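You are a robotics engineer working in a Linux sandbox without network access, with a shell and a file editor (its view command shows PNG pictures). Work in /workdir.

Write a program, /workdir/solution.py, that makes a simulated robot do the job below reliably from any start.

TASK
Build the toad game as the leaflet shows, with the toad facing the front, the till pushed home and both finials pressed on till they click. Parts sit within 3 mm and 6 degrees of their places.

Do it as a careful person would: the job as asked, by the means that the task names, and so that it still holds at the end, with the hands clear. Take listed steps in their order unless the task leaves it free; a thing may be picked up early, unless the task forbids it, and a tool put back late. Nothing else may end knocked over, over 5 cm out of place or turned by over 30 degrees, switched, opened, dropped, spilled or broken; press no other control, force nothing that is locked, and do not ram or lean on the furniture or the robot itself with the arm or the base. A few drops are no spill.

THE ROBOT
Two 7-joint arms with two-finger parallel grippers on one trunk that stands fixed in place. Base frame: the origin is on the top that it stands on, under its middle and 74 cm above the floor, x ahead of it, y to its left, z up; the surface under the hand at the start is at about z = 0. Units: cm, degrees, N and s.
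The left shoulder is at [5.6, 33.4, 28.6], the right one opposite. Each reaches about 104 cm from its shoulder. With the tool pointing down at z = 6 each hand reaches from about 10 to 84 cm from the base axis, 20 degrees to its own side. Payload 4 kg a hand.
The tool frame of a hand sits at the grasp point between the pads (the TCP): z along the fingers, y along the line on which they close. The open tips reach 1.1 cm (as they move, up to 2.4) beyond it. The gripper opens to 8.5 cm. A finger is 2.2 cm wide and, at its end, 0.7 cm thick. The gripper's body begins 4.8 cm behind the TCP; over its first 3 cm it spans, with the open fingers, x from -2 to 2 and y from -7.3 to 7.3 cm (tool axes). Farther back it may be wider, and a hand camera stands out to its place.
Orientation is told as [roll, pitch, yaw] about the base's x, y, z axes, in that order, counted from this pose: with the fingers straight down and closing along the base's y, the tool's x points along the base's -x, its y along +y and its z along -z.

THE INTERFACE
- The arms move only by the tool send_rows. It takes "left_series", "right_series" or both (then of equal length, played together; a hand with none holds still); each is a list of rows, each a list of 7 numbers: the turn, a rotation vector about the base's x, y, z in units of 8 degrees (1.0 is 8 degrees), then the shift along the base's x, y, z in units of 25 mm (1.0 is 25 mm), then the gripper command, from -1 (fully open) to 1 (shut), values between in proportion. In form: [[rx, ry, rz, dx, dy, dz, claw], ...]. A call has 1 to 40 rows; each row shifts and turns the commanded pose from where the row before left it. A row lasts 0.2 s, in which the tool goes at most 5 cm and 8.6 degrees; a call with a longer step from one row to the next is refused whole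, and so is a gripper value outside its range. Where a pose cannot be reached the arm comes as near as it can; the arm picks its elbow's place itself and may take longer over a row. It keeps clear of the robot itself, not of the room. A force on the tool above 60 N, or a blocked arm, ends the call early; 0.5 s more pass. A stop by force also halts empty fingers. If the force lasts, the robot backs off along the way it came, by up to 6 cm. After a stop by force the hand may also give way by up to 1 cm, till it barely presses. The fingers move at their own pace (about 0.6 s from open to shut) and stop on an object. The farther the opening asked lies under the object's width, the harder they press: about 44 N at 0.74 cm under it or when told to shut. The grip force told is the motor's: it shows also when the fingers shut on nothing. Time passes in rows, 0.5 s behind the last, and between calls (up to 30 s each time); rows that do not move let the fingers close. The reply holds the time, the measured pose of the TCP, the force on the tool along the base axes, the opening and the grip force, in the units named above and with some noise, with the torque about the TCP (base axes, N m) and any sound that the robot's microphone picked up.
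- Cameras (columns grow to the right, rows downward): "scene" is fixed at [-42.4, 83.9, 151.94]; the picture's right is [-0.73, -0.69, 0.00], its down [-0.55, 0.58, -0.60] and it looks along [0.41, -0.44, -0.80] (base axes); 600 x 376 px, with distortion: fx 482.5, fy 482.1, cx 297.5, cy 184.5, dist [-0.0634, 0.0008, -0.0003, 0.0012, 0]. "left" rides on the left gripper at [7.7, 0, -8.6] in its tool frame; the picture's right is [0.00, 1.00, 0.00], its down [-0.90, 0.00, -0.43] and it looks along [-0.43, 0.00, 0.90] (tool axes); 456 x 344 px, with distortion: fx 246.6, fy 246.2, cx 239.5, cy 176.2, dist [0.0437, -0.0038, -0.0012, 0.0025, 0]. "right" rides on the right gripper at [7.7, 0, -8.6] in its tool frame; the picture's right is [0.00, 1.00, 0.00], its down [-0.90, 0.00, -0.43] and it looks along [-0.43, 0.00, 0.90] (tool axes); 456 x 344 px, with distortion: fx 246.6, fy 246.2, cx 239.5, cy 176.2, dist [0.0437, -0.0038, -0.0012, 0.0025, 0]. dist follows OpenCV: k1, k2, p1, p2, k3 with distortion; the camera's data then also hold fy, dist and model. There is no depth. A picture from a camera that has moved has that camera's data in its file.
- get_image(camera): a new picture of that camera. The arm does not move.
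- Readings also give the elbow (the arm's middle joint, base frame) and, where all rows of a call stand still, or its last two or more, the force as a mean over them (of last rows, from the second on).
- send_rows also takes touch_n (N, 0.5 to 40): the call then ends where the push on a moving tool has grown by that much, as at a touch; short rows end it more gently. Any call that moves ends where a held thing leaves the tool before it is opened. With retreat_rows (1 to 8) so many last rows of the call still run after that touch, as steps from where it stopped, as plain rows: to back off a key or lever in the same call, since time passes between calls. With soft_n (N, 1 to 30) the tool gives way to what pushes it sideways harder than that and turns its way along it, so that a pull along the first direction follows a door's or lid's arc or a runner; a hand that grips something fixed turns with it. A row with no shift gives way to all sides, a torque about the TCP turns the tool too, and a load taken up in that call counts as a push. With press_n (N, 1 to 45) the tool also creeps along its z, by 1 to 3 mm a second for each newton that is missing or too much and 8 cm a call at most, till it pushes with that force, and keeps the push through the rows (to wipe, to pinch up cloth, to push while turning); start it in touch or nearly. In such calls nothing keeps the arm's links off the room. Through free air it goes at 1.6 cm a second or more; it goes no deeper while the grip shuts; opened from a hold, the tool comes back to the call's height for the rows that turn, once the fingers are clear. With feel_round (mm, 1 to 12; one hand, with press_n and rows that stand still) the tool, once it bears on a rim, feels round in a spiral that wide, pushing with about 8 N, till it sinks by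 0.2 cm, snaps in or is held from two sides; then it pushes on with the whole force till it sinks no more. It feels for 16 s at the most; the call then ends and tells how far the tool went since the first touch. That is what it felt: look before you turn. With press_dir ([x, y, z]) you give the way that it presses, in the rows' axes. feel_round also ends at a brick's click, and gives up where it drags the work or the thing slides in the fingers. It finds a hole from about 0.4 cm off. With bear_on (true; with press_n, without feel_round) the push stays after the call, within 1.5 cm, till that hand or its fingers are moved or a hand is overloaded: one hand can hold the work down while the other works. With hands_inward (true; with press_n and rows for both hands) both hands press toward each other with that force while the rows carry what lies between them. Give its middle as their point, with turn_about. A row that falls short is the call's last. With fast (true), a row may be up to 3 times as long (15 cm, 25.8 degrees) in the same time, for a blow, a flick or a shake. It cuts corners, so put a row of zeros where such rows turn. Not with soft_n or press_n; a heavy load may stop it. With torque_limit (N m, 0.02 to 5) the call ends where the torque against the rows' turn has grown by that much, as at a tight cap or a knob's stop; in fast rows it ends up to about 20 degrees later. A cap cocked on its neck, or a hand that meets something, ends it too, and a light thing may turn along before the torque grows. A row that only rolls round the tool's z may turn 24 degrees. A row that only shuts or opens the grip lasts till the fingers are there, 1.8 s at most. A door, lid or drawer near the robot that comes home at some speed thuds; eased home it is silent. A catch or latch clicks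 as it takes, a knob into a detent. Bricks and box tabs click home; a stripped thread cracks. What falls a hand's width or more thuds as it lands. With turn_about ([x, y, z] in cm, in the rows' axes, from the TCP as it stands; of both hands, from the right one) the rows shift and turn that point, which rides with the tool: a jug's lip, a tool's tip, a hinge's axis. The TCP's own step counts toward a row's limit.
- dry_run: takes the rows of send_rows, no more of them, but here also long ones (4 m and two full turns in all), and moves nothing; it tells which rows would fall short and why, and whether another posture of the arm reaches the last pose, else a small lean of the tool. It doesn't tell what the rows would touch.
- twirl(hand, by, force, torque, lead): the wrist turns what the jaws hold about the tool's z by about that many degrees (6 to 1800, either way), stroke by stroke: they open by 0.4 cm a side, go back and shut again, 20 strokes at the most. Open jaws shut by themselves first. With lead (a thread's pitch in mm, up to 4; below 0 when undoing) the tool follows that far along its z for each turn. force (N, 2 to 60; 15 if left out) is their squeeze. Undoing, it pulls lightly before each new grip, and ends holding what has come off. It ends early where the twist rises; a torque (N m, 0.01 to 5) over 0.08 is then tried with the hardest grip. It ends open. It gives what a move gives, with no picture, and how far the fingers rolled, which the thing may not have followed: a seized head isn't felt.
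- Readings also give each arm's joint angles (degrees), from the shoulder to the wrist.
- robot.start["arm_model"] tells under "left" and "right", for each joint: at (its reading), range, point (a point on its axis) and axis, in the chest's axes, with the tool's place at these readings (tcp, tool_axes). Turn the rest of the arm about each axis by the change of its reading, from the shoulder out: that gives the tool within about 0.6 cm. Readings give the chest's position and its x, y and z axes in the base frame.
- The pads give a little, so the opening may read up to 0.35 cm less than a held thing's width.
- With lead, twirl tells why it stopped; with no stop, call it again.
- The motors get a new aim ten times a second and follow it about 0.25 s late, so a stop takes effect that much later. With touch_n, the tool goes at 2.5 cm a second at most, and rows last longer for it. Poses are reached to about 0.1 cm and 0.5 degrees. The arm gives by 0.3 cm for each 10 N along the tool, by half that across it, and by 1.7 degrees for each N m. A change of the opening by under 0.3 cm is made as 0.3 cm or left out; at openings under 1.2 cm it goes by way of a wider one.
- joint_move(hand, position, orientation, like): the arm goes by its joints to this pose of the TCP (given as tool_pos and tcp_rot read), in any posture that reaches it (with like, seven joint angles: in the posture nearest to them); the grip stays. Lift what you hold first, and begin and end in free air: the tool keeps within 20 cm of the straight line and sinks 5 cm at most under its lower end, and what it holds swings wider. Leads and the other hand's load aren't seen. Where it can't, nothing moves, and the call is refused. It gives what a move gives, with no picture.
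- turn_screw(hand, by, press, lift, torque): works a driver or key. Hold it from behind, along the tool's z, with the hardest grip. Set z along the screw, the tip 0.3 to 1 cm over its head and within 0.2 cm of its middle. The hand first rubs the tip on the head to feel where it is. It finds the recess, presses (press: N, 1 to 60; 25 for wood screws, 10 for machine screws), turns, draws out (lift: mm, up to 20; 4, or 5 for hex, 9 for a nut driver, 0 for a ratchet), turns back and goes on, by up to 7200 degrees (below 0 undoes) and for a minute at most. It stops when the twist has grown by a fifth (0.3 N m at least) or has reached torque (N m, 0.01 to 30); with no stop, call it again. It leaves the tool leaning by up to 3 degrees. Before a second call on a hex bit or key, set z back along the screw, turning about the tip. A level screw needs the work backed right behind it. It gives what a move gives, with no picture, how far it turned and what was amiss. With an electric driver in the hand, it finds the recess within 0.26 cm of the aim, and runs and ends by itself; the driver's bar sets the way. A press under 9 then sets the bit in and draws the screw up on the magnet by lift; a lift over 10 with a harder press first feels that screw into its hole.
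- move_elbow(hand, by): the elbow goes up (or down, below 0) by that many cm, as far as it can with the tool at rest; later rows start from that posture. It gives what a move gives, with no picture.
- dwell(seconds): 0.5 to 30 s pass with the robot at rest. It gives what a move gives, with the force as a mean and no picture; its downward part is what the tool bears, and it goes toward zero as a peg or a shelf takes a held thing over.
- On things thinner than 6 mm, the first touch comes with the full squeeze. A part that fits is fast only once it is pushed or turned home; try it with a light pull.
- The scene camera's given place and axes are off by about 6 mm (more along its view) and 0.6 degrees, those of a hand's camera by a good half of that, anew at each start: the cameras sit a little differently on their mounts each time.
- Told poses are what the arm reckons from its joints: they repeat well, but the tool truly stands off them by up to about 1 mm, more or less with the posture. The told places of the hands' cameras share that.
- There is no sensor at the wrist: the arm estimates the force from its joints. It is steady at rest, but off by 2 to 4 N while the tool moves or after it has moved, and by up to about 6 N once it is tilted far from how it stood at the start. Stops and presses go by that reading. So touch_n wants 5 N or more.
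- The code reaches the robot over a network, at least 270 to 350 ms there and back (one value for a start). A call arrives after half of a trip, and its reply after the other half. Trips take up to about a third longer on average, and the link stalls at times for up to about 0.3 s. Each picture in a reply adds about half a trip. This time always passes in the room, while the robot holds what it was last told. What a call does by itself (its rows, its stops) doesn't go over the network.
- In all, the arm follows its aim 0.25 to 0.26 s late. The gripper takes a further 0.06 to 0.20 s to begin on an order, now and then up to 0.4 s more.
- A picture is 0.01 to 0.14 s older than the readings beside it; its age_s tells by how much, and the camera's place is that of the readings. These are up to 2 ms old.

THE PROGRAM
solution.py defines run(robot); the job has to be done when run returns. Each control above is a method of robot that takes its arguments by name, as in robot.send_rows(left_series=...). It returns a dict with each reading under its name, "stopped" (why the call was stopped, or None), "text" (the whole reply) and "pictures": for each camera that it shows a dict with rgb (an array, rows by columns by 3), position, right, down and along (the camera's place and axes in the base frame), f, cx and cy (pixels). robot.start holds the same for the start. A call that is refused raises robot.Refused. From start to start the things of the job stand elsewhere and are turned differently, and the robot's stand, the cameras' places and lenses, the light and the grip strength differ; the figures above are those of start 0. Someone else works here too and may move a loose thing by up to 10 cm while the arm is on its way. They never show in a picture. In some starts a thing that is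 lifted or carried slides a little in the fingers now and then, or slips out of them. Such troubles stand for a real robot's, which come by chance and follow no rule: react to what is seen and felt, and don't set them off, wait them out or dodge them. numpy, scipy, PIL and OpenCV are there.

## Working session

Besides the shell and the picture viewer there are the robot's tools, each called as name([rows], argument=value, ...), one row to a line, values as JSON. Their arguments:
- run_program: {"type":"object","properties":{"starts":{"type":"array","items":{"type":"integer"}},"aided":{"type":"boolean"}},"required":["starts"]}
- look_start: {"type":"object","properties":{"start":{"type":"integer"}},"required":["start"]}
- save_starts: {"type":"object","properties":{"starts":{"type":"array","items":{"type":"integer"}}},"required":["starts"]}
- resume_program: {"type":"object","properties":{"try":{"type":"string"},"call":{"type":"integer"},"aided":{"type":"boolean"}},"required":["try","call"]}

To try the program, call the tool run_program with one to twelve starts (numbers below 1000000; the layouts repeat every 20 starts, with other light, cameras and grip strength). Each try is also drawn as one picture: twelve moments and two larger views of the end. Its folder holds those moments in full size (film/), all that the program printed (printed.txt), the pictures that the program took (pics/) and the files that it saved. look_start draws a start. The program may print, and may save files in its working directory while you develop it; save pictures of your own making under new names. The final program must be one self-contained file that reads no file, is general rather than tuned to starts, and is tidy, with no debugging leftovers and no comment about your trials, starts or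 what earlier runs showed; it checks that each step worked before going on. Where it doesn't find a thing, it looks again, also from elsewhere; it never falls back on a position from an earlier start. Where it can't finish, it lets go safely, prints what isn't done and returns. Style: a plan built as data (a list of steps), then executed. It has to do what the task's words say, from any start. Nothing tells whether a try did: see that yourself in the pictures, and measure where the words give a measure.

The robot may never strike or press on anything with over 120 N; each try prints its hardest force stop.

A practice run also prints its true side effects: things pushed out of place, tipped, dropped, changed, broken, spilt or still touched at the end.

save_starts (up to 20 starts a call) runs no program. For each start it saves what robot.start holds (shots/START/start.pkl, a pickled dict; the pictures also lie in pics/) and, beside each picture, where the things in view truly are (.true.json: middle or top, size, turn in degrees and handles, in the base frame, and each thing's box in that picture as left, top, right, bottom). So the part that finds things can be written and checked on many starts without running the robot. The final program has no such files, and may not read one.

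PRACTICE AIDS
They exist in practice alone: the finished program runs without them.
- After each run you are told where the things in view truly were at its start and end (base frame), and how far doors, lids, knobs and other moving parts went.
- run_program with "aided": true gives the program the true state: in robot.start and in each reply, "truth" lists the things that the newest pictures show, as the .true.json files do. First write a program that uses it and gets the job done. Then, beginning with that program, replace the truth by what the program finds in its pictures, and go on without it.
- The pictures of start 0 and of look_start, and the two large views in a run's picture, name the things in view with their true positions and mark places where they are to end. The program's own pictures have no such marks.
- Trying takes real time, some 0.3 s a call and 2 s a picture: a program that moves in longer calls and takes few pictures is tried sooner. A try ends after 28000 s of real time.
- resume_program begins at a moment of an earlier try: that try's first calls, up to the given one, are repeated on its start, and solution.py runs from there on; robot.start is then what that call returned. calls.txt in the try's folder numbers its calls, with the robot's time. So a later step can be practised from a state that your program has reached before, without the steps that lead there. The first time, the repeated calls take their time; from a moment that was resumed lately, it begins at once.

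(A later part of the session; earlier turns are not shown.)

```bash
cd /workdir && cat src/e_scene.py src/k_kin.py src/l_arm.py
```

```text
# ---------------------------------------------------------------------------
# What is on the table
# ---------------------------------------------------------------------------

class Thing:
    """A part or a piece of the furnishing, and where it was last seen."""

    def __init__(self, kind, pose):
        self.kind, self.shape, self.pose, self.lost = kind, kind.shape, pose, False

    def __iter__(self):
        return iter((self.shape, self.pose))

    @property
    def middle(self):
        return apply(self.pose, self.shape.middle)


class Fitted(Thing):
    """A part in its seat: it goes where the cabinet goes."""

    def __init__(self, kind, seat, cabinet):
        self.kind, self.shape, self.seat, self.cabinet = kind, kind.shape, seat, cabinet

    @property
    def pose(self):
        return self.cabinet.pose @ self.seat


def solids_of(bodies, above=-np.inf):
    return [patch for patch in patches(bodies) if patch.normal is None and patch.points[:, 2].max() > above]


def best_match(evidence, group, poses, colours, span):
    return max((evidence.match(group, pose, colours, span) for pose in poses), key=lambda match: match.score)


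def sharpen(kind, group, match, views, solids, turns):
    """Searches finely round a rough match."""
    radius = kind.shape.radius
    for span in (0.3 * radius, 0.1 * radius):
        middle = apply(match.pose, kind.shape.middle)
        evidence = Evidence(views, solids, middle, 2 * radius, min(0.25, radius / 22))
        poses = [about(middle, turn(Z, angle)) @ match.pose for angle in turns]
        match, turns = best_match(evidence, group, poses, kind.colours, span), np.divide(turns, 3)
    return match


def identify(kind, views, solids, place):
    """The way in which a part of this kind, resting near a place, explains the pixels best."""
    group, radius, rough = [Body(kind.shape, SAME)], kind.shape.radius, []
    for rotation, period in kind.rests:
        rest = resting(kind.shape, rotation)
        evidence = Evidence(views, solids, place + apply(rest, kind.shape.middle), 2.5 * radius + 2, radius / 12)
        poses = [shift(place) @ turn(Z, angle) @ rest for angle in range(0, period, 15)]
        rough.append(best_match(evidence, group, poses, kind.colours, 2 + radius / 4))
    return sharpen(kind, group, max(rough, key=lambda match: match.score), views, solids, (-10, -5, 0, 5, 10))


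def sun_contrast(pose, views, blockers):
    """How much yellower than the wall between them the sun's rays are; None if that face isn't seen."""
    spokes = [(r * np.cos(a), -0.4, 1.3 + r * np.sin(a))
              for r in np.linspace(2.5, 5.5, 7) for a in np.radians(np.arange(60, 121, 10))]
    points, on_ray = apply(pose, spokes), np.arange(len(spokes)) % 7 % 2 == 1
    contrasts = []
    for view in views:
        pixels = view.project(points)[None]
        seen = sample(view.open, pixels)[0] > 0.99
        for shape, place in blockers:
            seen &= shape.entry(apply(inv(place), view.eye), apply(inv(place), points))[0] > 1
        if -unit(view.eye - points[0]) @ pose[:3, 1] > 0.2 and seen.mean() > 0.5:
            redness = sample(view.tones, pixels)[0, :, 0]
            contrasts.append(np.mean(redness[seen & ~on_ray]) - np.mean(redness[seen & on_ray]))
    return max(contrasts, default=None)


class Scene:
    """The furnishing, the loose parts and the parts already fitted to the cabinet."""

    def __init__(self):
        self.furnishing, self.loose, self.fitted = {}, [], {}

    @property
    def cabinet(self):
        return self.furnishing["cabinet"].pose

    def game(self):
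        """The cabinet and what is fitted to it, in the cabinet's frame."""
        return [Body(CABINET, SAME)] + [Body(part.shape, part.seat) for part in self.fitted.values()]

    def bodies(self, *without):
        things = [*self.furnishing.values(), *self.loose, *self.fitted.values()]
        return [Body(*thing) for thing in things if thing not in without]

    def ground(self, point):
        """Height of what a part would stand on here."""
        tops = [0.0]
        for name, top in ("board", 0.8), ("rack", 0.8), ("cabinet", DECK):
            if name in self.furnishing:
                shape, pose = self.furnishing[name]
                if np.all(np.abs(apply(inv(pose), point)[:2]) < shape.corners.max(0)[:2]):
                    tops.append(top)
        return max(tops)

    def missing(self):
        known = [part.kind.name for part in [*self.loose, *self.fitted.values()]]
        return [kind for name, kind in KINDS.items() if known.count(name) < kind.count]

    def agreement(self, thing, views, span=0.5):
        """How well the views bear out that a thing is still where it was."""
        radius = thing.shape.radius
        others = solids_of(self.bodies(thing), lowest(*thing) + 1)
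        evidence = Evidence(views, others, thing.middle, 2 * radius, min(0.25, radius / 22))
        return evidence.match([Body(thing.shape, SAME)], thing.pose, thing.kind.colours, span)

    def gone(self, thing, views):
        match = self.agreement(thing, views)
        return match.seen > 0.5 and match.share < 0.15

    def find_furnishing(self, kind, views):
        """Searches the whole table for the cabinet, a tray or the leaflet."""
        old = self.furnishing.get(kind.name)
        group = self.game() if kind.shape is CABINET else [Body(kind.shape, SAME)]
        solids = solids_of(self.loose, DECK) if kind.shape is CABINET else solids_of(self.bodies(old))
        x = 58 if kind.shape is LEAFLET else 33
        evidence = Evidence(views, solids, (x, 0, kind.shape.middle[2]), (50, 80), 0.7)
        poses = [shift(x, 0, 0) @ turn(Z, angle) for angle in range(0, kind.rests[0][1], 10)]
        match = best_match(evidence, group, poses, kind.colours, (20, 50))
        flips = [match, match._replace(pose=match.pose @ HALF_TURN)][:1 + (kind.shape is CABINET)]
        match = max((sharpen(kind, group, flip, views, solids, (-6, -3, 0, 3, 6)) for flip in flips),
                    key=lambda flip: flip.score)
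        if match.share > 0.25 and match.seen > 0.3:
            rim_near = kind.shape is BOARD and match.pose[0, 1] < 0
            thing = self.furnishing.setdefault(kind.name, Thing(kind, SAME))
            thing.pose, thing.lost = match.pose @ HALF_TURN if rim_near else match.pose, False
            return True
        return False

    def find_parts(self, views, around, half):
        """Searches round a place for the parts whose whereabouts aren't known, the best fits first."""
        for colour in "red", "brass":
            count = None
            while count != len(self.loose) and (wanted := [kind for kind in self.missing() if kind.colours[0] == colour]):
                count, spots = len(self.loose), self.spots(views, colour, around, half)[:2 * len(wanted) + 3]
                fits = [(identify(kind, views, *spot), kind, number) for number, spot in enumerate(spots) for kind in wanted]
                used = set()
                for match, kind, number in sorted(fits, key=lambda fit: -fit[0].score):
                    if number not in used and kind in self.missing() and match.share > 0.25:
                        used.add(number)
                        again = self.agreement(Thing(kind, match.pose), views)
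                        if again.score > 0.6 * match.score and again.seen > 0.5:
                            self.loose.append(Thing(kind, again.pose))

    def spots(self, views, colour, around, half):
        """Places with pixels of a colour that nothing known explains, each with the solids that may hide it."""
        found = []
        for level in 0, DECK:
            solids = solids_of(self.bodies(), level + 1) + solids_of(self.loose)
            for place in Evidence(views, solids, (*around[:2], level + 2), half, 0.25).blobs(colour, 1):
                if abs(self.ground(place) - level) < 1:
                    found.append((solids, np.r_[place[:2], self.ground(place)]))
        return found

    def refine(self, thing, views):
        """Brings a thing's pose in line with its edges; gives how well they support it."""
        upright = slope(thing.pose[:3, 2]) < 3
        spreads = (0.4, 0.4, 0, 0, 0, 6) if upright else (0.4, 0.4, 0.12, 4, 4, 8)
        thing.pose, found = settle(thing, views, spreads, self.bodies(thing))
        if thing.shape is FINIAL and not upright:
            thing.pose = thing.pose @ turn(Z, heading(thing.pose[2]) - 90)
        return found.support

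    def find_sun(self, wall, views):
        """Turns the back wall's pose so that its front is the face with the sun. False if no face is seen."""
        front, back = (sun_contrast(wall.pose @ flip, views, self.bodies(wall)) for flip in (SAME, HALF_TURN))
        if front is None and back is None:
            return False
        if (0.3 if back is None else back) > (0.3 if front is None else front):
            wall.pose = wall.pose @ HALF_TURN
        return True


# ---------------------------------------------------------------------------
# Arm kinematics
# ---------------------------------------------------------------------------

class Chain:
    """The joints of one arm, used to choose postures well inside their ranges."""

    REST = np.array([0.0, 20, -30, 90, 0, 70, 0])
    PULL = np.array([0.02, 0.1, 1.0, 0.0, 0.1, 0.05, 0.0])
    MARGIN = np.array([15.0, 15, 15, 5, 15, 8, 14])

    def __init__(self, model, chest):
        self.zero = np.array(model["at"])
        self.low, self.high = np.array(model["range"]).T
        self.points = apply(chest, model["point"])
        self.axes = unit(np.array(model["axis"]) @ chest[:3, :3].T)
        tool = shift(model["tcp"])
        tool[:3, :3] = Rotation.from_matrix(np.array(model["tool_axes"]).T).as_matrix()
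        self.tool = chest @ tool

    def forward(self, angles):
        """Tool pose, and a point and an axis for each joint."""
        motion, points, axes = np.eye(4), [], []
        for point, axis, angle in zip(self.points, self.axes, angles - self.zero):
            points.append(apply(motion, point))
            axes.append(motion[:3, :3] @ axis)
            step = turn(axis, angle)
            step[:3, 3] = point - step[:3, :3] @ point
            motion = motion @ step
        return motion @ self.tool, np.array(points), np.array(axes)

    def follow(self, goal, angles, relax=False):
        """Angles near the given ones that come close to the goal, and whether they are a valid answer.

        With relax, the spare freedom moves the arm toward its rest posture.
        """
        low, high = self.low + self.MARGIN, self.high - self.MARGIN
        for _ in range(60):
            pose, points, axes = self.forward(angles)
            error = np.r_[goal[:3, 3] - pose[:3, 3], rotvec(goal @ inv(pose)) / 2]
            jacobian = np.c_[np.radians(np.cross(axes, pose[:3, 3] - points)), axes / 2].T
            excess = np.clip(angles, low, high) - angles
            pull = self.PULL * 1e-3 * relax
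            stiff = 0.05 * (excess != 0) * relax
            step = np.linalg.solve(30 * jacobian.T @ jacobian + np.diag(pull + stiff + 1e-3),
                                   30 * jacobian.T @ error + pull * (self.REST - angles) + stiff * excess)
            angles = angles + step * min(1, 25 / np.abs(step).max(initial=1e-9))
            if np.abs(step).max() < 0.3:
                break
        inside = np.all((angles > self.low + 1) & (angles < self.high - 1))
        return angles, inside and length(error) < 0.3

    def postures(self, goal):
        """Easy postures that reach the goal, the easiest first."""
        wrist = goal[:3, 3] - 31 * goal[:3, 2] - self.points[1]
        seed = self.REST.copy()
        seed[0] = self.zero[0]
        _, points, axes = self.forward(seed)
        seed[0] += axes[0, 2] * ((heading(wrist) - heading(points[5] - points[1]) + 180) % 360 - 180)
        pose, _, axes = self.forward(seed)
        roll = rotvec(align(goal[:3, 2], pose[:3, 2]) @ goal @ inv(pose)) @ axes[6]
        answers = [self.follow(goal, np.r_[seed[:6], last], relax=True)
                   for last in (roll - 360, roll, roll + 360) if abs(last) < 235]
        return sorted((angles for angles, valid in answers if valid), key=self.strain)

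    def strain(self, angles):
        room = np.minimum(angles - self.low, self.high - angles) / self.MARGIN
        straight_wrist = max(0, 1 - abs(angles[5]) / 20)
        return (self.PULL @ ((angles - self.REST) / 90) ** 2
                + np.sum(np.maximum(0, 1.3 - room) ** 2) + 2 * straight_wrist)


# ---------------------------------------------------------------------------
# One arm
# ---------------------------------------------------------------------------

OPEN, SHUT = 8.5, 0.0
TOUCH = 7       # the force that counts as a touch


class Setback(Exception):
    """Something didn't go as planned."""


def raised(pose, height):
    """The pose, lifted to at least this height."""
    return shift(0, 0, max(0, height - pose[2, 3])) @ pose


def between(start, goal, pace):
    """Poses that lead from one pose to another in steps of a row."""
    distance, angle = apart(start, goal)
    count = int(np.ceil(max(distance / pace, angle / 7.5, 1)))
    return [blend(start, goal, share) for share in np.arange(1, count + 1) / count]


class Arm:
    """Moves a hand and keeps its latest readings.

    `tool` is the measured pose and `sent` the pose that the arm has been told to hold.
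    A part in the hand is `part`, held by `grip`.
    """

    def __init__(self, robot, side):
        self.robot, self.side = robot, side
        self.outward = 1 if side == "left" else -1
        self.opening, self.part, self.grip, self.parked = OPEN, None, None, False
        self.offset = np.zeros(3)
        self.read(robot.start)
        chest = shift(robot.start["chest position"])
        chest[:3, :3] = np.array(robot.start["chest axes"]).T
        self.chain = Chain(robot.start["arm_model"][side], chest)
        self.camera = Camera(robot.start["pictures"][side], self.tool)

    def read(self, reply, sent=None):
        self.tool = shift(reply[f"{self.side}_tool_pos"] + self.offset)
        self.tool[:3, :3] = Rotation.from_euler("xyz", reply[f"{self.side}_tcp_rot"], degrees=True).as_matrix()
        self.sent = self.tool = self.tool @ DOWN
        self.angles = np.array(reply[f"{self.side}_joint angles"])
        self.gap, self.force = reply[f"{self.side}_finger_gap"], np.array(reply[f"{self.side}_ft_force"])
        self.stopped = reply["stopped"]
        self.heard = " ".join(line for line in reply["text"].splitlines() if line.startswith("heard"))
        if sent is not None and not self.stopped and self.at(sent, 0.25, 0.7):
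            self.sent = shift((self.tool - sent)[:3, 3] / 2) @ sent
        if self.part:
            self.part.pose = self.tool @ inv(self.grip.tool)
            if self.gap < 0.25:
                name, self.part.lost, self.part = self.part.kind.name, True, None
                raise Setback(f"the {name} slipped out of the fingers")

    def look(self):
        return View(self.robot.get_image(camera=self.side)["pictures"][self.side], self.camera, self.gap, self.tool)

    def reconcile(self, views):
        """The tool's readings are off by a fixed shift. Views with the hand turned tell it from the camera's mount."""
        rows = np.vstack([np.c_[view.reading[:3, :3], X, Y] for view in views])
        answer = np.linalg.lstsq(rows, np.ravel([(view.told - view.reading)[:3, 3] for view in views]), rcond=None)[0]
        turns = Rotation.from_matrix([view.reading[:3, :3].T @ view.told[:3, :3] for view in views])
        self.camera.mount = shift(answer[:3]) @ turn(turns.mean().as_rotvec(degrees=True))
        offset = np.r_[answer[3:], 0]
        self.offset, self.tool, self.sent = self.offset + offset, shift(offset) @ self.tool, shift(offset) @ self.sent
        for view in views:
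            view.develop()

    def at(self, pose, distance=0.5, angle=1.0):
        return np.all(np.less(apart(self.tool, pose), (distance, angle)))

    def fits(self, grip):
        """Whether the fingers stand as they do on a part that is so gripped."""
        return abs(self.gap - grip.width + 0.05) < 0.22

    def play(self, poses, **options):
        """Sends the hand through poses that lie a row apart. False if it was stopped or fell short."""
        for first in range(0, len(poses), 40):
            chunk = poses[first:first + 40]
            rows = [[*(rotvec(b @ inv(a)) / 8).tolist(), *((b - a)[:3, 3] / 2.5).tolist(), 1 - 2 * self.opening / OPEN]
                    for a, b in zip([self.sent] + chunk, chunk)]
            self.read(self.robot.send_rows(**{f"{self.side}_series": rows}, **options), chunk[-1])
            if self.stopped or not self.at(chunk[-1], 2, 3):
                return False
        return True

    def glide(self, goal, pace=3.5, **options):
        return self.play(between(self.sent, goal, pace), **options)

    def go(self, goal, pace=3.5, **options):
        """Goes straight to a pose in free air."""
        if self.glide(goal, pace, **options) and not self.at(goal, 0.25) and length(self.force) < TOUCH + 2:
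            self.glide(goal, pace, **options)
        if self.stopped or not self.at(goal):
            raise Setback(f"the {self.side} hand didn't get where it was sent")

    def move(self, offset, pace=3.5):
        self.go(shift(offset) @ self.sent, pace)

    def feel(self, goal, pace=0.4, touch=TOUCH):
        """Goes toward a pose till the hand meets something; a touch that gives way again doesn't count."""
        for _ in range(4):
            before = self.tool
            if self.glide(goal, pace, touch_n=touch) or self.at(before, 0.08):
                break

    def press(self, force, rows=3, **options):
        """Pushes along the tool, then lets the push off."""
        self.play([self.sent] * rows, press_n=force, **options)
        heard = self.heard
        self.glide(self.sent @ shift(0, 0, -0.03 * force - 0.3), 1)
        return heard

    def close_in(self, goal):
        """Goes to a pose nearby as exactly as the arm can. It skips very small steps, hence the detours."""
        self.go(goal, 1.5)
        for _ in range(3):
            error = goal - self.tool
            if length(error[:2, 3]) > 0.06 or abs(error[2, 3]) > 0.1 or abs(rotvec(inv(goal) @ self.tool)[2]) > 0.15:
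                self.play([shift(0, 0, 0.2) @ goal @ turn(Z, 0.7), goal])

    def set_fingers(self, opening):
        self.opening = min(opening, OPEN)
        self.play([self.sent])

    def swing(self, goal):
        """Poses that lead straight to the goal, rolling the way that ends in an easy posture; and that posture."""
        postures = self.chain.postures(goal)
        if not postures:
            raise Setback(f"a place is out of the {self.side} arm's reach")
        posture = min(postures, key=lambda angles: self.chain.strain(angles) + abs(angles[6] - self.angles[6]) / 300)
        unrolled = align(self.sent[:3, 2], goal[:3, 2]) @ self.sent
        unrolled[:3, 3] = goal[:3, 3]
        wanted = posture[6] - self.chain.follow(unrolled, self.angles)[0][6]
        roll = rotvec(inv(unrolled) @ goal)[2]
        roll += 360 * np.round((wanted * self.chain.axes[6] @ self.chain.tool[:3, 2] - roll) / 360)
        distance, angle = apart(self.sent, unrolled)
        shares = np.linspace(0, 1, 2 + int(max(distance / (3.5 if self.part else 4.3), np.hypot(angle, roll) / 7.4)))
        return [blend(self.sent, unrolled, share) @ turn(Z, roll * share) for share in shares], posture

    def strain(self, tool):
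        """How awkward a pose is for this arm."""
        postures = self.chain.postures(tool)
        return self.chain.strain(postures[0]) + max(0, -self.outward * tool[1, 3]) / 25 if postures else np.inf

    def cramped(self, posture):
        return self.chain.strain(self.angles) > self.chain.strain(posture) + 1.2

    def twisted(self):
        """Whether the shoulder is wound so far from rest that rows would soon meet a joint's limit."""
        return abs(self.angles[2] - Chain.REST[2]) > 95 or abs(self.angles[0]) > 135

    def rearrange(self, goal, posture):
        """Goes by the joints, to take up an easy posture."""
        orientation = Rotation.from_matrix((goal @ DOWN)[:3, :3]).as_euler("xyz", degrees=True)
        self.read(self.robot.joint_move(hand=self.side, position=goal[:3, 3].tolist(),
                                        orientation=orientation.tolist(), like=posture.tolist()))
```

```bash
cd /workdir && cat src/m_plan.py src/n_job.py
```

```text
# ---------------------------------------------------------------------------
# Choosing grips and ways
# ---------------------------------------------------------------------------

# A way to take or leave a part: its pose, the fingers' opening there, and whether that is its seat.
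Hold = namedtuple("Hold", "cost pose opening seated", defaults=[False])
Carry = namedtuple("Carry", "cost arm part grip source")
LIFTS = (0.4, 1.5, 3, 6, 10)
STEEPEST = 56       # the most that the hand leans
GAP = 0.35          # between a part and the cabinet when they are lined up


def cheapest(options):
    return min(filter(None, options), key=lambda option: option.cost, default=None)


def room(tools, gap, obstacles, enough=0.6):
    """How far the hand stays from the table and the obstacles at these poses; its body needs more."""
    least = enough
    for shape, margin in zip(gripper_shapes(round(gap, 1)), (0, 0.35)):
        bodies = [Body(shape, tool) for tool in tools]
        least = min(least, clearance(bodies, obstacles, enough + margin) - margin,
                    min(lowest(*body) for body in bodies) - margin)
    return least


class Planner:
    """Finds how a part gets to its seat: straight, or set down and taken anew on the way.

    It remembers what it has worked out, so it serves for one state of the scene only.
    """

    def __init__(self, scene, arms, part, step, cabinet):
        self.arms, self.part, self.step, self.cabinet = arms, part, step, cabinet
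        self.around = scene.bodies(part, scene.furnishing["cabinet"], *scene.fitted.values()) + [Body(STAND, SAME)]
        self.obstacles = self.around + [Body(shape, cabinet @ place) for shape, place in scene.game()]
        self.known = {}

    def remembered(self, work, *key):
        key = tuple(item.round(2).tobytes() if isinstance(item, np.ndarray) else item for item in key)
            self.known[key] = work()

    def hold(self, arm, pose, grip):
        """How the hand takes or leaves the part at this pose, from above; None if it can't."""
        tool = pose @ grip.tool
        lean = slope(-tool[:3, 2])
        if lean > STEEPEST or abs(tool[2, 1]) > 0.3 or room([tool], grip.width, self.obstacles) < 0.06:
            return None
        way = [shift(0, 0, lift) @ tool for lift in LIFTS]
        for play in 0.8, 0.5, 0.3, 0.15:
            opening = min(grip.width + 2 * play, OPEN)
            free = room(way, opening, self.obstacles + [Body(self.part.shape, pose)])
            if free > min(0.5 * play, 0.25) and room([tool], opening, self.obstacles) > 0.04:
                cost = arm.strain(tool) + (lean / 40) ** 2 + 0.3 / free
                return Hold(cost, pose, opening) if cost < 12 else None
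        return None

    def seating(self, arm, grip):
        """The best way to bring the part, so held, into its seat."""
        def option(seat):
            hold = self.hold(arm, self.cabinet @ seat, grip)
            if hold and self.part.shape is TILL:
                outside = self.cabinet @ shift(0, -self.step.gates[0] - GAP, 0) @ seat
                sweep = [Body(self.part.shape, blend(outside, hold.pose, share)) for share in (0, 0.25, 0.5)]
                before, free = self.hold(arm, outside, grip), clearance(sweep, self.around, 1)
                hold = before and free > 0.2 and hold._replace(cost=max(hold.cost, before.cost) + 0.3 / free)
            return hold and hold._replace(seated=True)

        return self.remembered(lambda: cheapest(option(self.step.seat @ twin) for twin in self.part.kind.twins),
                               "seating", arm, grip.tool)

    def can_seat(self):
        return any(self.seating(arm, grip) for arm in self.arms for grip in self.part.kind.grips)

    @cached_property
    def spots(self):
        """Free places on the table, the roomy and near ones first."""
        places = np.array(list(itertools.product(range(20, 51, 5), range(-48, 49, 6), [0.0])))
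        free = np.min([shape.distance(apply(inv(pose), places + 0.4 * Z)) for shape, pose in self.obstacles], 0)
        free -= min(self.part.shape.radius, 6)
        merit = np.minimum(free, 6) - 0.12 * length(places - self.part.middle) - 0.2 * np.abs(places[:, 0] - 39)
        chosen = []
        for index in np.argsort(-merit):
            if free[index] > 1 and all(length(places[index] - place) > 9 for place in chosen):
                chosen.append(places[index])
        return chosen[:4]

    def staging(self, arm, grip, carries):
        """Where to set down the part, so held, to get it to its seat in so many more carries."""
        kind = self.part.kind
        for rotation, _ in kind.rests:
            rest = resting(kind.shape, rotation)
            back = -(rest @ grip.tool)[:3, 2]
            rock = np.clip(slope(back) - 42, 0, kind.steady if slope(rest[:3, 2]) < 1 else 0)
            rocked = shift(0, 0, 0.1) @ resting(kind.shape, turn(unit(np.cross(back, Z)), rock) @ rotation)
            for spot in self.spots if slope(back) - rock < STEEPEST else []:
                options = []
                for place in (shift(spot) @ turn(Z, angle) for angle in range(0, 360, 45)):
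                    fits = clearance([Body(kind.shape, place @ rest)], self.obstacles, 1.1) > 1
                    hold = fits and self.hold(arm, place @ rocked, grip)
                    options += [(hold, place @ rest)] if hold else []
                for hold, landing in sorted(options, key=lambda option: option[0].cost):
                    if not carries or self.remembered(lambda: self.carry(landing, carries), "carry", landing, carries):
                        return hold
        return None

    def onward(self, arm, grip, carries):
        return self.seating(arm, grip) if carries == 1 else self.staging(arm, grip, carries - 1)

    def carry(self, pose, carries):
        """The first of so many carries that take the part from this pose to its seat, or None."""
        takings, best = [], None
        for arm, grip in itertools.product(self.arms, self.part.kind.grips):
            if arm.outward * pose[1, 3] > -15 and (carries > 1 or self.seating(arm, grip)):
                hold = cheapest(self.hold(arm, pose @ twin, grip) for twin in self.part.kind.twins)
                takings += [Carry(hold.cost + grip.effort + arm.parked, arm, self.part, grip, hold)] if hold else []
        for taking in sorted(takings, key=lambda taking: taking.cost):
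            if (not best or carries == 1) and (target := self.onward(taking.arm, taking.grip, carries)):
                best = cheapest([best, taking._replace(cost=taking.cost + target.cost)])
        return best


# ---------------------------------------------------------------------------
# The job
# ---------------------------------------------------------------------------

CLEAR_HEIGHT = 34   # a height at which the hand is over everything
AIRSPACE = Shape(1.5, green=[box((-11, 11), (-9, 9), (0, 16.5))])


def overhead(point, height, yaw):
    return shift(np.clip(point[0], 22, 52), point[1], height) @ turn(Z, yaw) @ DOWN


class Askew(Setback):
    """A part lies so in the fingers that it has to be set down and taken anew."""


class Workshop:
    """The two arms and what they know of the table: moving about and looking."""

    def __init__(self, robot):
        self.robot, self.scene = robot, Scene()
        self.arms = self.right, self.left = Arm(robot, "right"), Arm(robot, "left")

    def crossing_height(self, arm, path):
        """The least height at which the hand and its part pass well over everything along a path."""
        if len(self.scene.furnishing) < len(FURNISHING):
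            return CLEAR_HEIGHT - 8
        obstacles = self.scene.bodies(arm.part) + [Body(AIRSPACE, self.scene.cabinet)]
        load = [Body(shape, SAME) for shape in gripper_shapes(round(max(arm.gap, arm.opening), 1))]
        load += [Body(arm.part.shape, inv(arm.grip.tool))] if arm.part else []
        for height in range(8, CLEAR_HEIGHT, 2):
            movers = [Body(shape, raised(tool, height) @ place) for tool in path[::2] + path[-1:] for shape, place in load]
            if min(lowest(*body) for body in movers) > 3 and clearance(movers, obstacles, 2.1) > 2:
                return height
        return CLEAR_HEIGHT

    def transit(self, arm, goal):
        """Takes a hand straight up, across and straight down to a pose."""
        path, posture = arm.swing(goal)
        height = self.crossing_height(arm, path)
        path = [raised(pose, height) for pose in path]
        easy = not arm.twisted()
        if easy:
            rise = between(arm.sent, path[0], 3.5) + path[:1] if path[0][2, 3] > arm.sent[2, 3] + 0.3 else []
            easy = arm.play(rise + path[1:]) and not arm.cramped(posture)
            if arm.stopped:
                raise Setback(f"the {arm.side} arm met something")
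        if not easy:
            if arm.tool[2, 3] < CLEAR_HEIGHT - 2:
                arm.glide(raised(arm.sent, CLEAR_HEIGHT))
            arm.rearrange(raised(goal, CLEAR_HEIGHT), posture)
        if not arm.at(goal):
            arm.go(goal)

    def park(self, arm):
        if not arm.parked:
            poses = [overhead((33, 50 * arm.outward), 36, yaw) for yaw in range(0, 360, 45)]
            self.transit(arm, min(poses, key=lambda pose: arm.strain(pose) + apart(arm.tool, pose)[1] / 90))
            arm.parked = True

    def give_turn(self, arm):
        """Clears the table's airspace for one arm."""
        self.park(self.left if arm is self.right else self.right)
        arm.parked = False

    def view(self, arm, point, height, yaw):
        arm.opening = arm.opening if arm.part else OPEN
        self.transit(arm, overhead(point, height, yaw))
        return arm.look()

    def looker(self, point):
        """The arm that is to look at a place."""
        near = [arm for arm in self.arms if arm.outward * point[1] > -15]
        arm = min(near, key=lambda arm: (arm.parked, -arm.outward * point[1]))
        self.give_turn(arm)
        return arm

    def survey(self):
        """Finds the furnishing, calibrates each hand's camera on the cabinet and finds the parts."""
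        overviews = {self.right: self.view(self.right, (34, -22), 42, 0), self.left: self.view(self.left, (34, 28), 42, 0)}
        views = list(overviews.values())
        if not self.scene.find_furnishing(FURNISHING["cabinet"], views):
            self.find_cabinet()
        for arm, tray in (self.left, "rack"), (self.right, "board"):
            self.give_turn(arm)
            self.calibrate(arm, overviews[arm])
            for name in "board", "rack", "leaflet":
                self.scene.find_furnishing(FURNISHING[name], views)
            if tray in self.scene.furnishing:
                self.explore(self.scene.furnishing[tray].middle, [overviews[arm]])
        self.search()

    def calibrate(self, arm, overview):
        cabinet = self.scene.furnishing["cabinet"]
        for _ in range(3):
            views = [overview] + [self.view(arm, cabinet.middle + 2 * turn(Z, yaw)[:3, 0], 26, yaw) for yaw in (-90, 180)]
            arm.reconcile(views)
            if calibrate(arm.camera, views, cabinet):
                return
            self.find_cabinet()
            self.give_turn(arm)
            overview = self.view(arm, cabinet.middle, 38, 0)
        raise Setback("the cabinet can't be measured")

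    def find_cabinet(self):
        """Looks for the cabinet from higher up, from more and more places."""
        known, views = self.scene.furnishing.get("cabinet"), []
        for point in [known.middle if known else (32, 5), (32, 5), (32, -12), (32, 24)]:
            arm = self.looker(point)
            views += [self.view(arm, point, 38, yaw) for yaw in (-90, 180)]
            if self.scene.find_furnishing(FURNISHING["cabinet"], views):
                self.scene.refine(self.scene.furnishing["cabinet"], views)
                return
        raise Setback("the cabinet can't be found")

    def explore(self, point, earlier=()):
        """Looks at a place from two sides, forgets the parts that are gone from there and adds those not known."""
        arm, scene = self.looker(point), self.scene
        height = 25 + scene.ground(point) / 2
        views = [self.view(arm, point, height, yaw) for yaw in ((180, 90) if arm is self.left else (180, -30))]
        scene.loose = [part for part in scene.loose if not part.lost and not scene.gone(part, views)]
        known = list(scene.loose)
        views += earlier
        scene.find_parts(views, point, 22)
        for part in scene.loose[len(known):]:
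            scene.refine(part, views)
            while part.shape is BACK_WALL and not scene.find_sun(part, views) and len(views) < 6:
                yaw = heading(part.pose[:3, 1]) + 180 * len(views)
                views.append(self.view(arm, part.middle - 8 * turn(Z, yaw)[:3, 0], height, yaw))

    def search(self, wanted=None):
        """Looks for the parts that aren't where they were: there first, then all over the table."""
        places = [part.middle for part in self.scene.loose if part.lost]
        self.scene.loose = [part for part in self.scene.loose if not part.lost]
        start = places[0] if places else np.zeros(3)
        grid = [np.array((x, y, 0.0)) for x in (24, 44) for y in range(-44, 45, 22)]
        for point in places + sorted(grid, key=lambda point: length(point - start)):
            if self.scene.missing():
                self.explore(point)

    def track_cabinet(self, view):
        cabinet = self.scene.furnishing["cabinet"]
        pose, found = settle(cabinet, [view], (0.3, 0.3, 0, 0, 0, 1.5), self.scene.bodies(cabinet), (7, 3, 1.5))
        if found.support < 0.35:
            cabinet.lost = True
            raise Setback("the cabinet isn't where it was")
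        cabinet.pose = pose

    def track_part(self, arm, view, depth_known=False):
        """Measures how the part lies between the fingers, in which it may have slid or pivoted."""
        part, held, down = arm.part, inv(arm.grip.tool), -view.tool[2, :3]
        pads = (0, 0, fingertip(arm.grip.width) - 0.8)
        long = bool(part.shape.radius > 5)
        spreads = (0.15, 0.03, 0.01 if depth_known else 0.15, 0.1, 1.5 if long else 0.3, 0.1 if long else 0.6)
        blockers = [*view.hand, *self.scene.bodies(part)]

        def fit(start, reaches):
            def moved(values):
                return about(pads, small_motion(values)) @ start

            found = measure([Sighting(part.shape, view, lambda values: view.tool @ moved(values), blockers)], spreads, reaches)
            return found.support, moved(found.values)

        slides = [0] if depth_known else [0, 0.4, 0.8] + [1.4, 2, 2.7] * long
        fits = [(fit(about(pads, shift(slide * down) @ turn(Y, pivot)) @ held, (5, 2.5)), 0.05 * slide + 0.005 * abs(pivot))
                for slide, pivot in itertools.product(slides, [0] + [-4, 4, -9, 9, -15, 15] * long)]
        (_, rough), _ = max(fits, key=lambda fit: fit[0][0] - fit[1])
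        support, held = fit(rough, (2.5, 1.5))
        if support < 0.25 or not arm.fits(arm.grip):
            raise Askew(f"the {part.kind.name} has shifted in the fingers")
        arm.grip, part.pose = arm.grip._replace(tool=inv(held)), view.tool @ held
```

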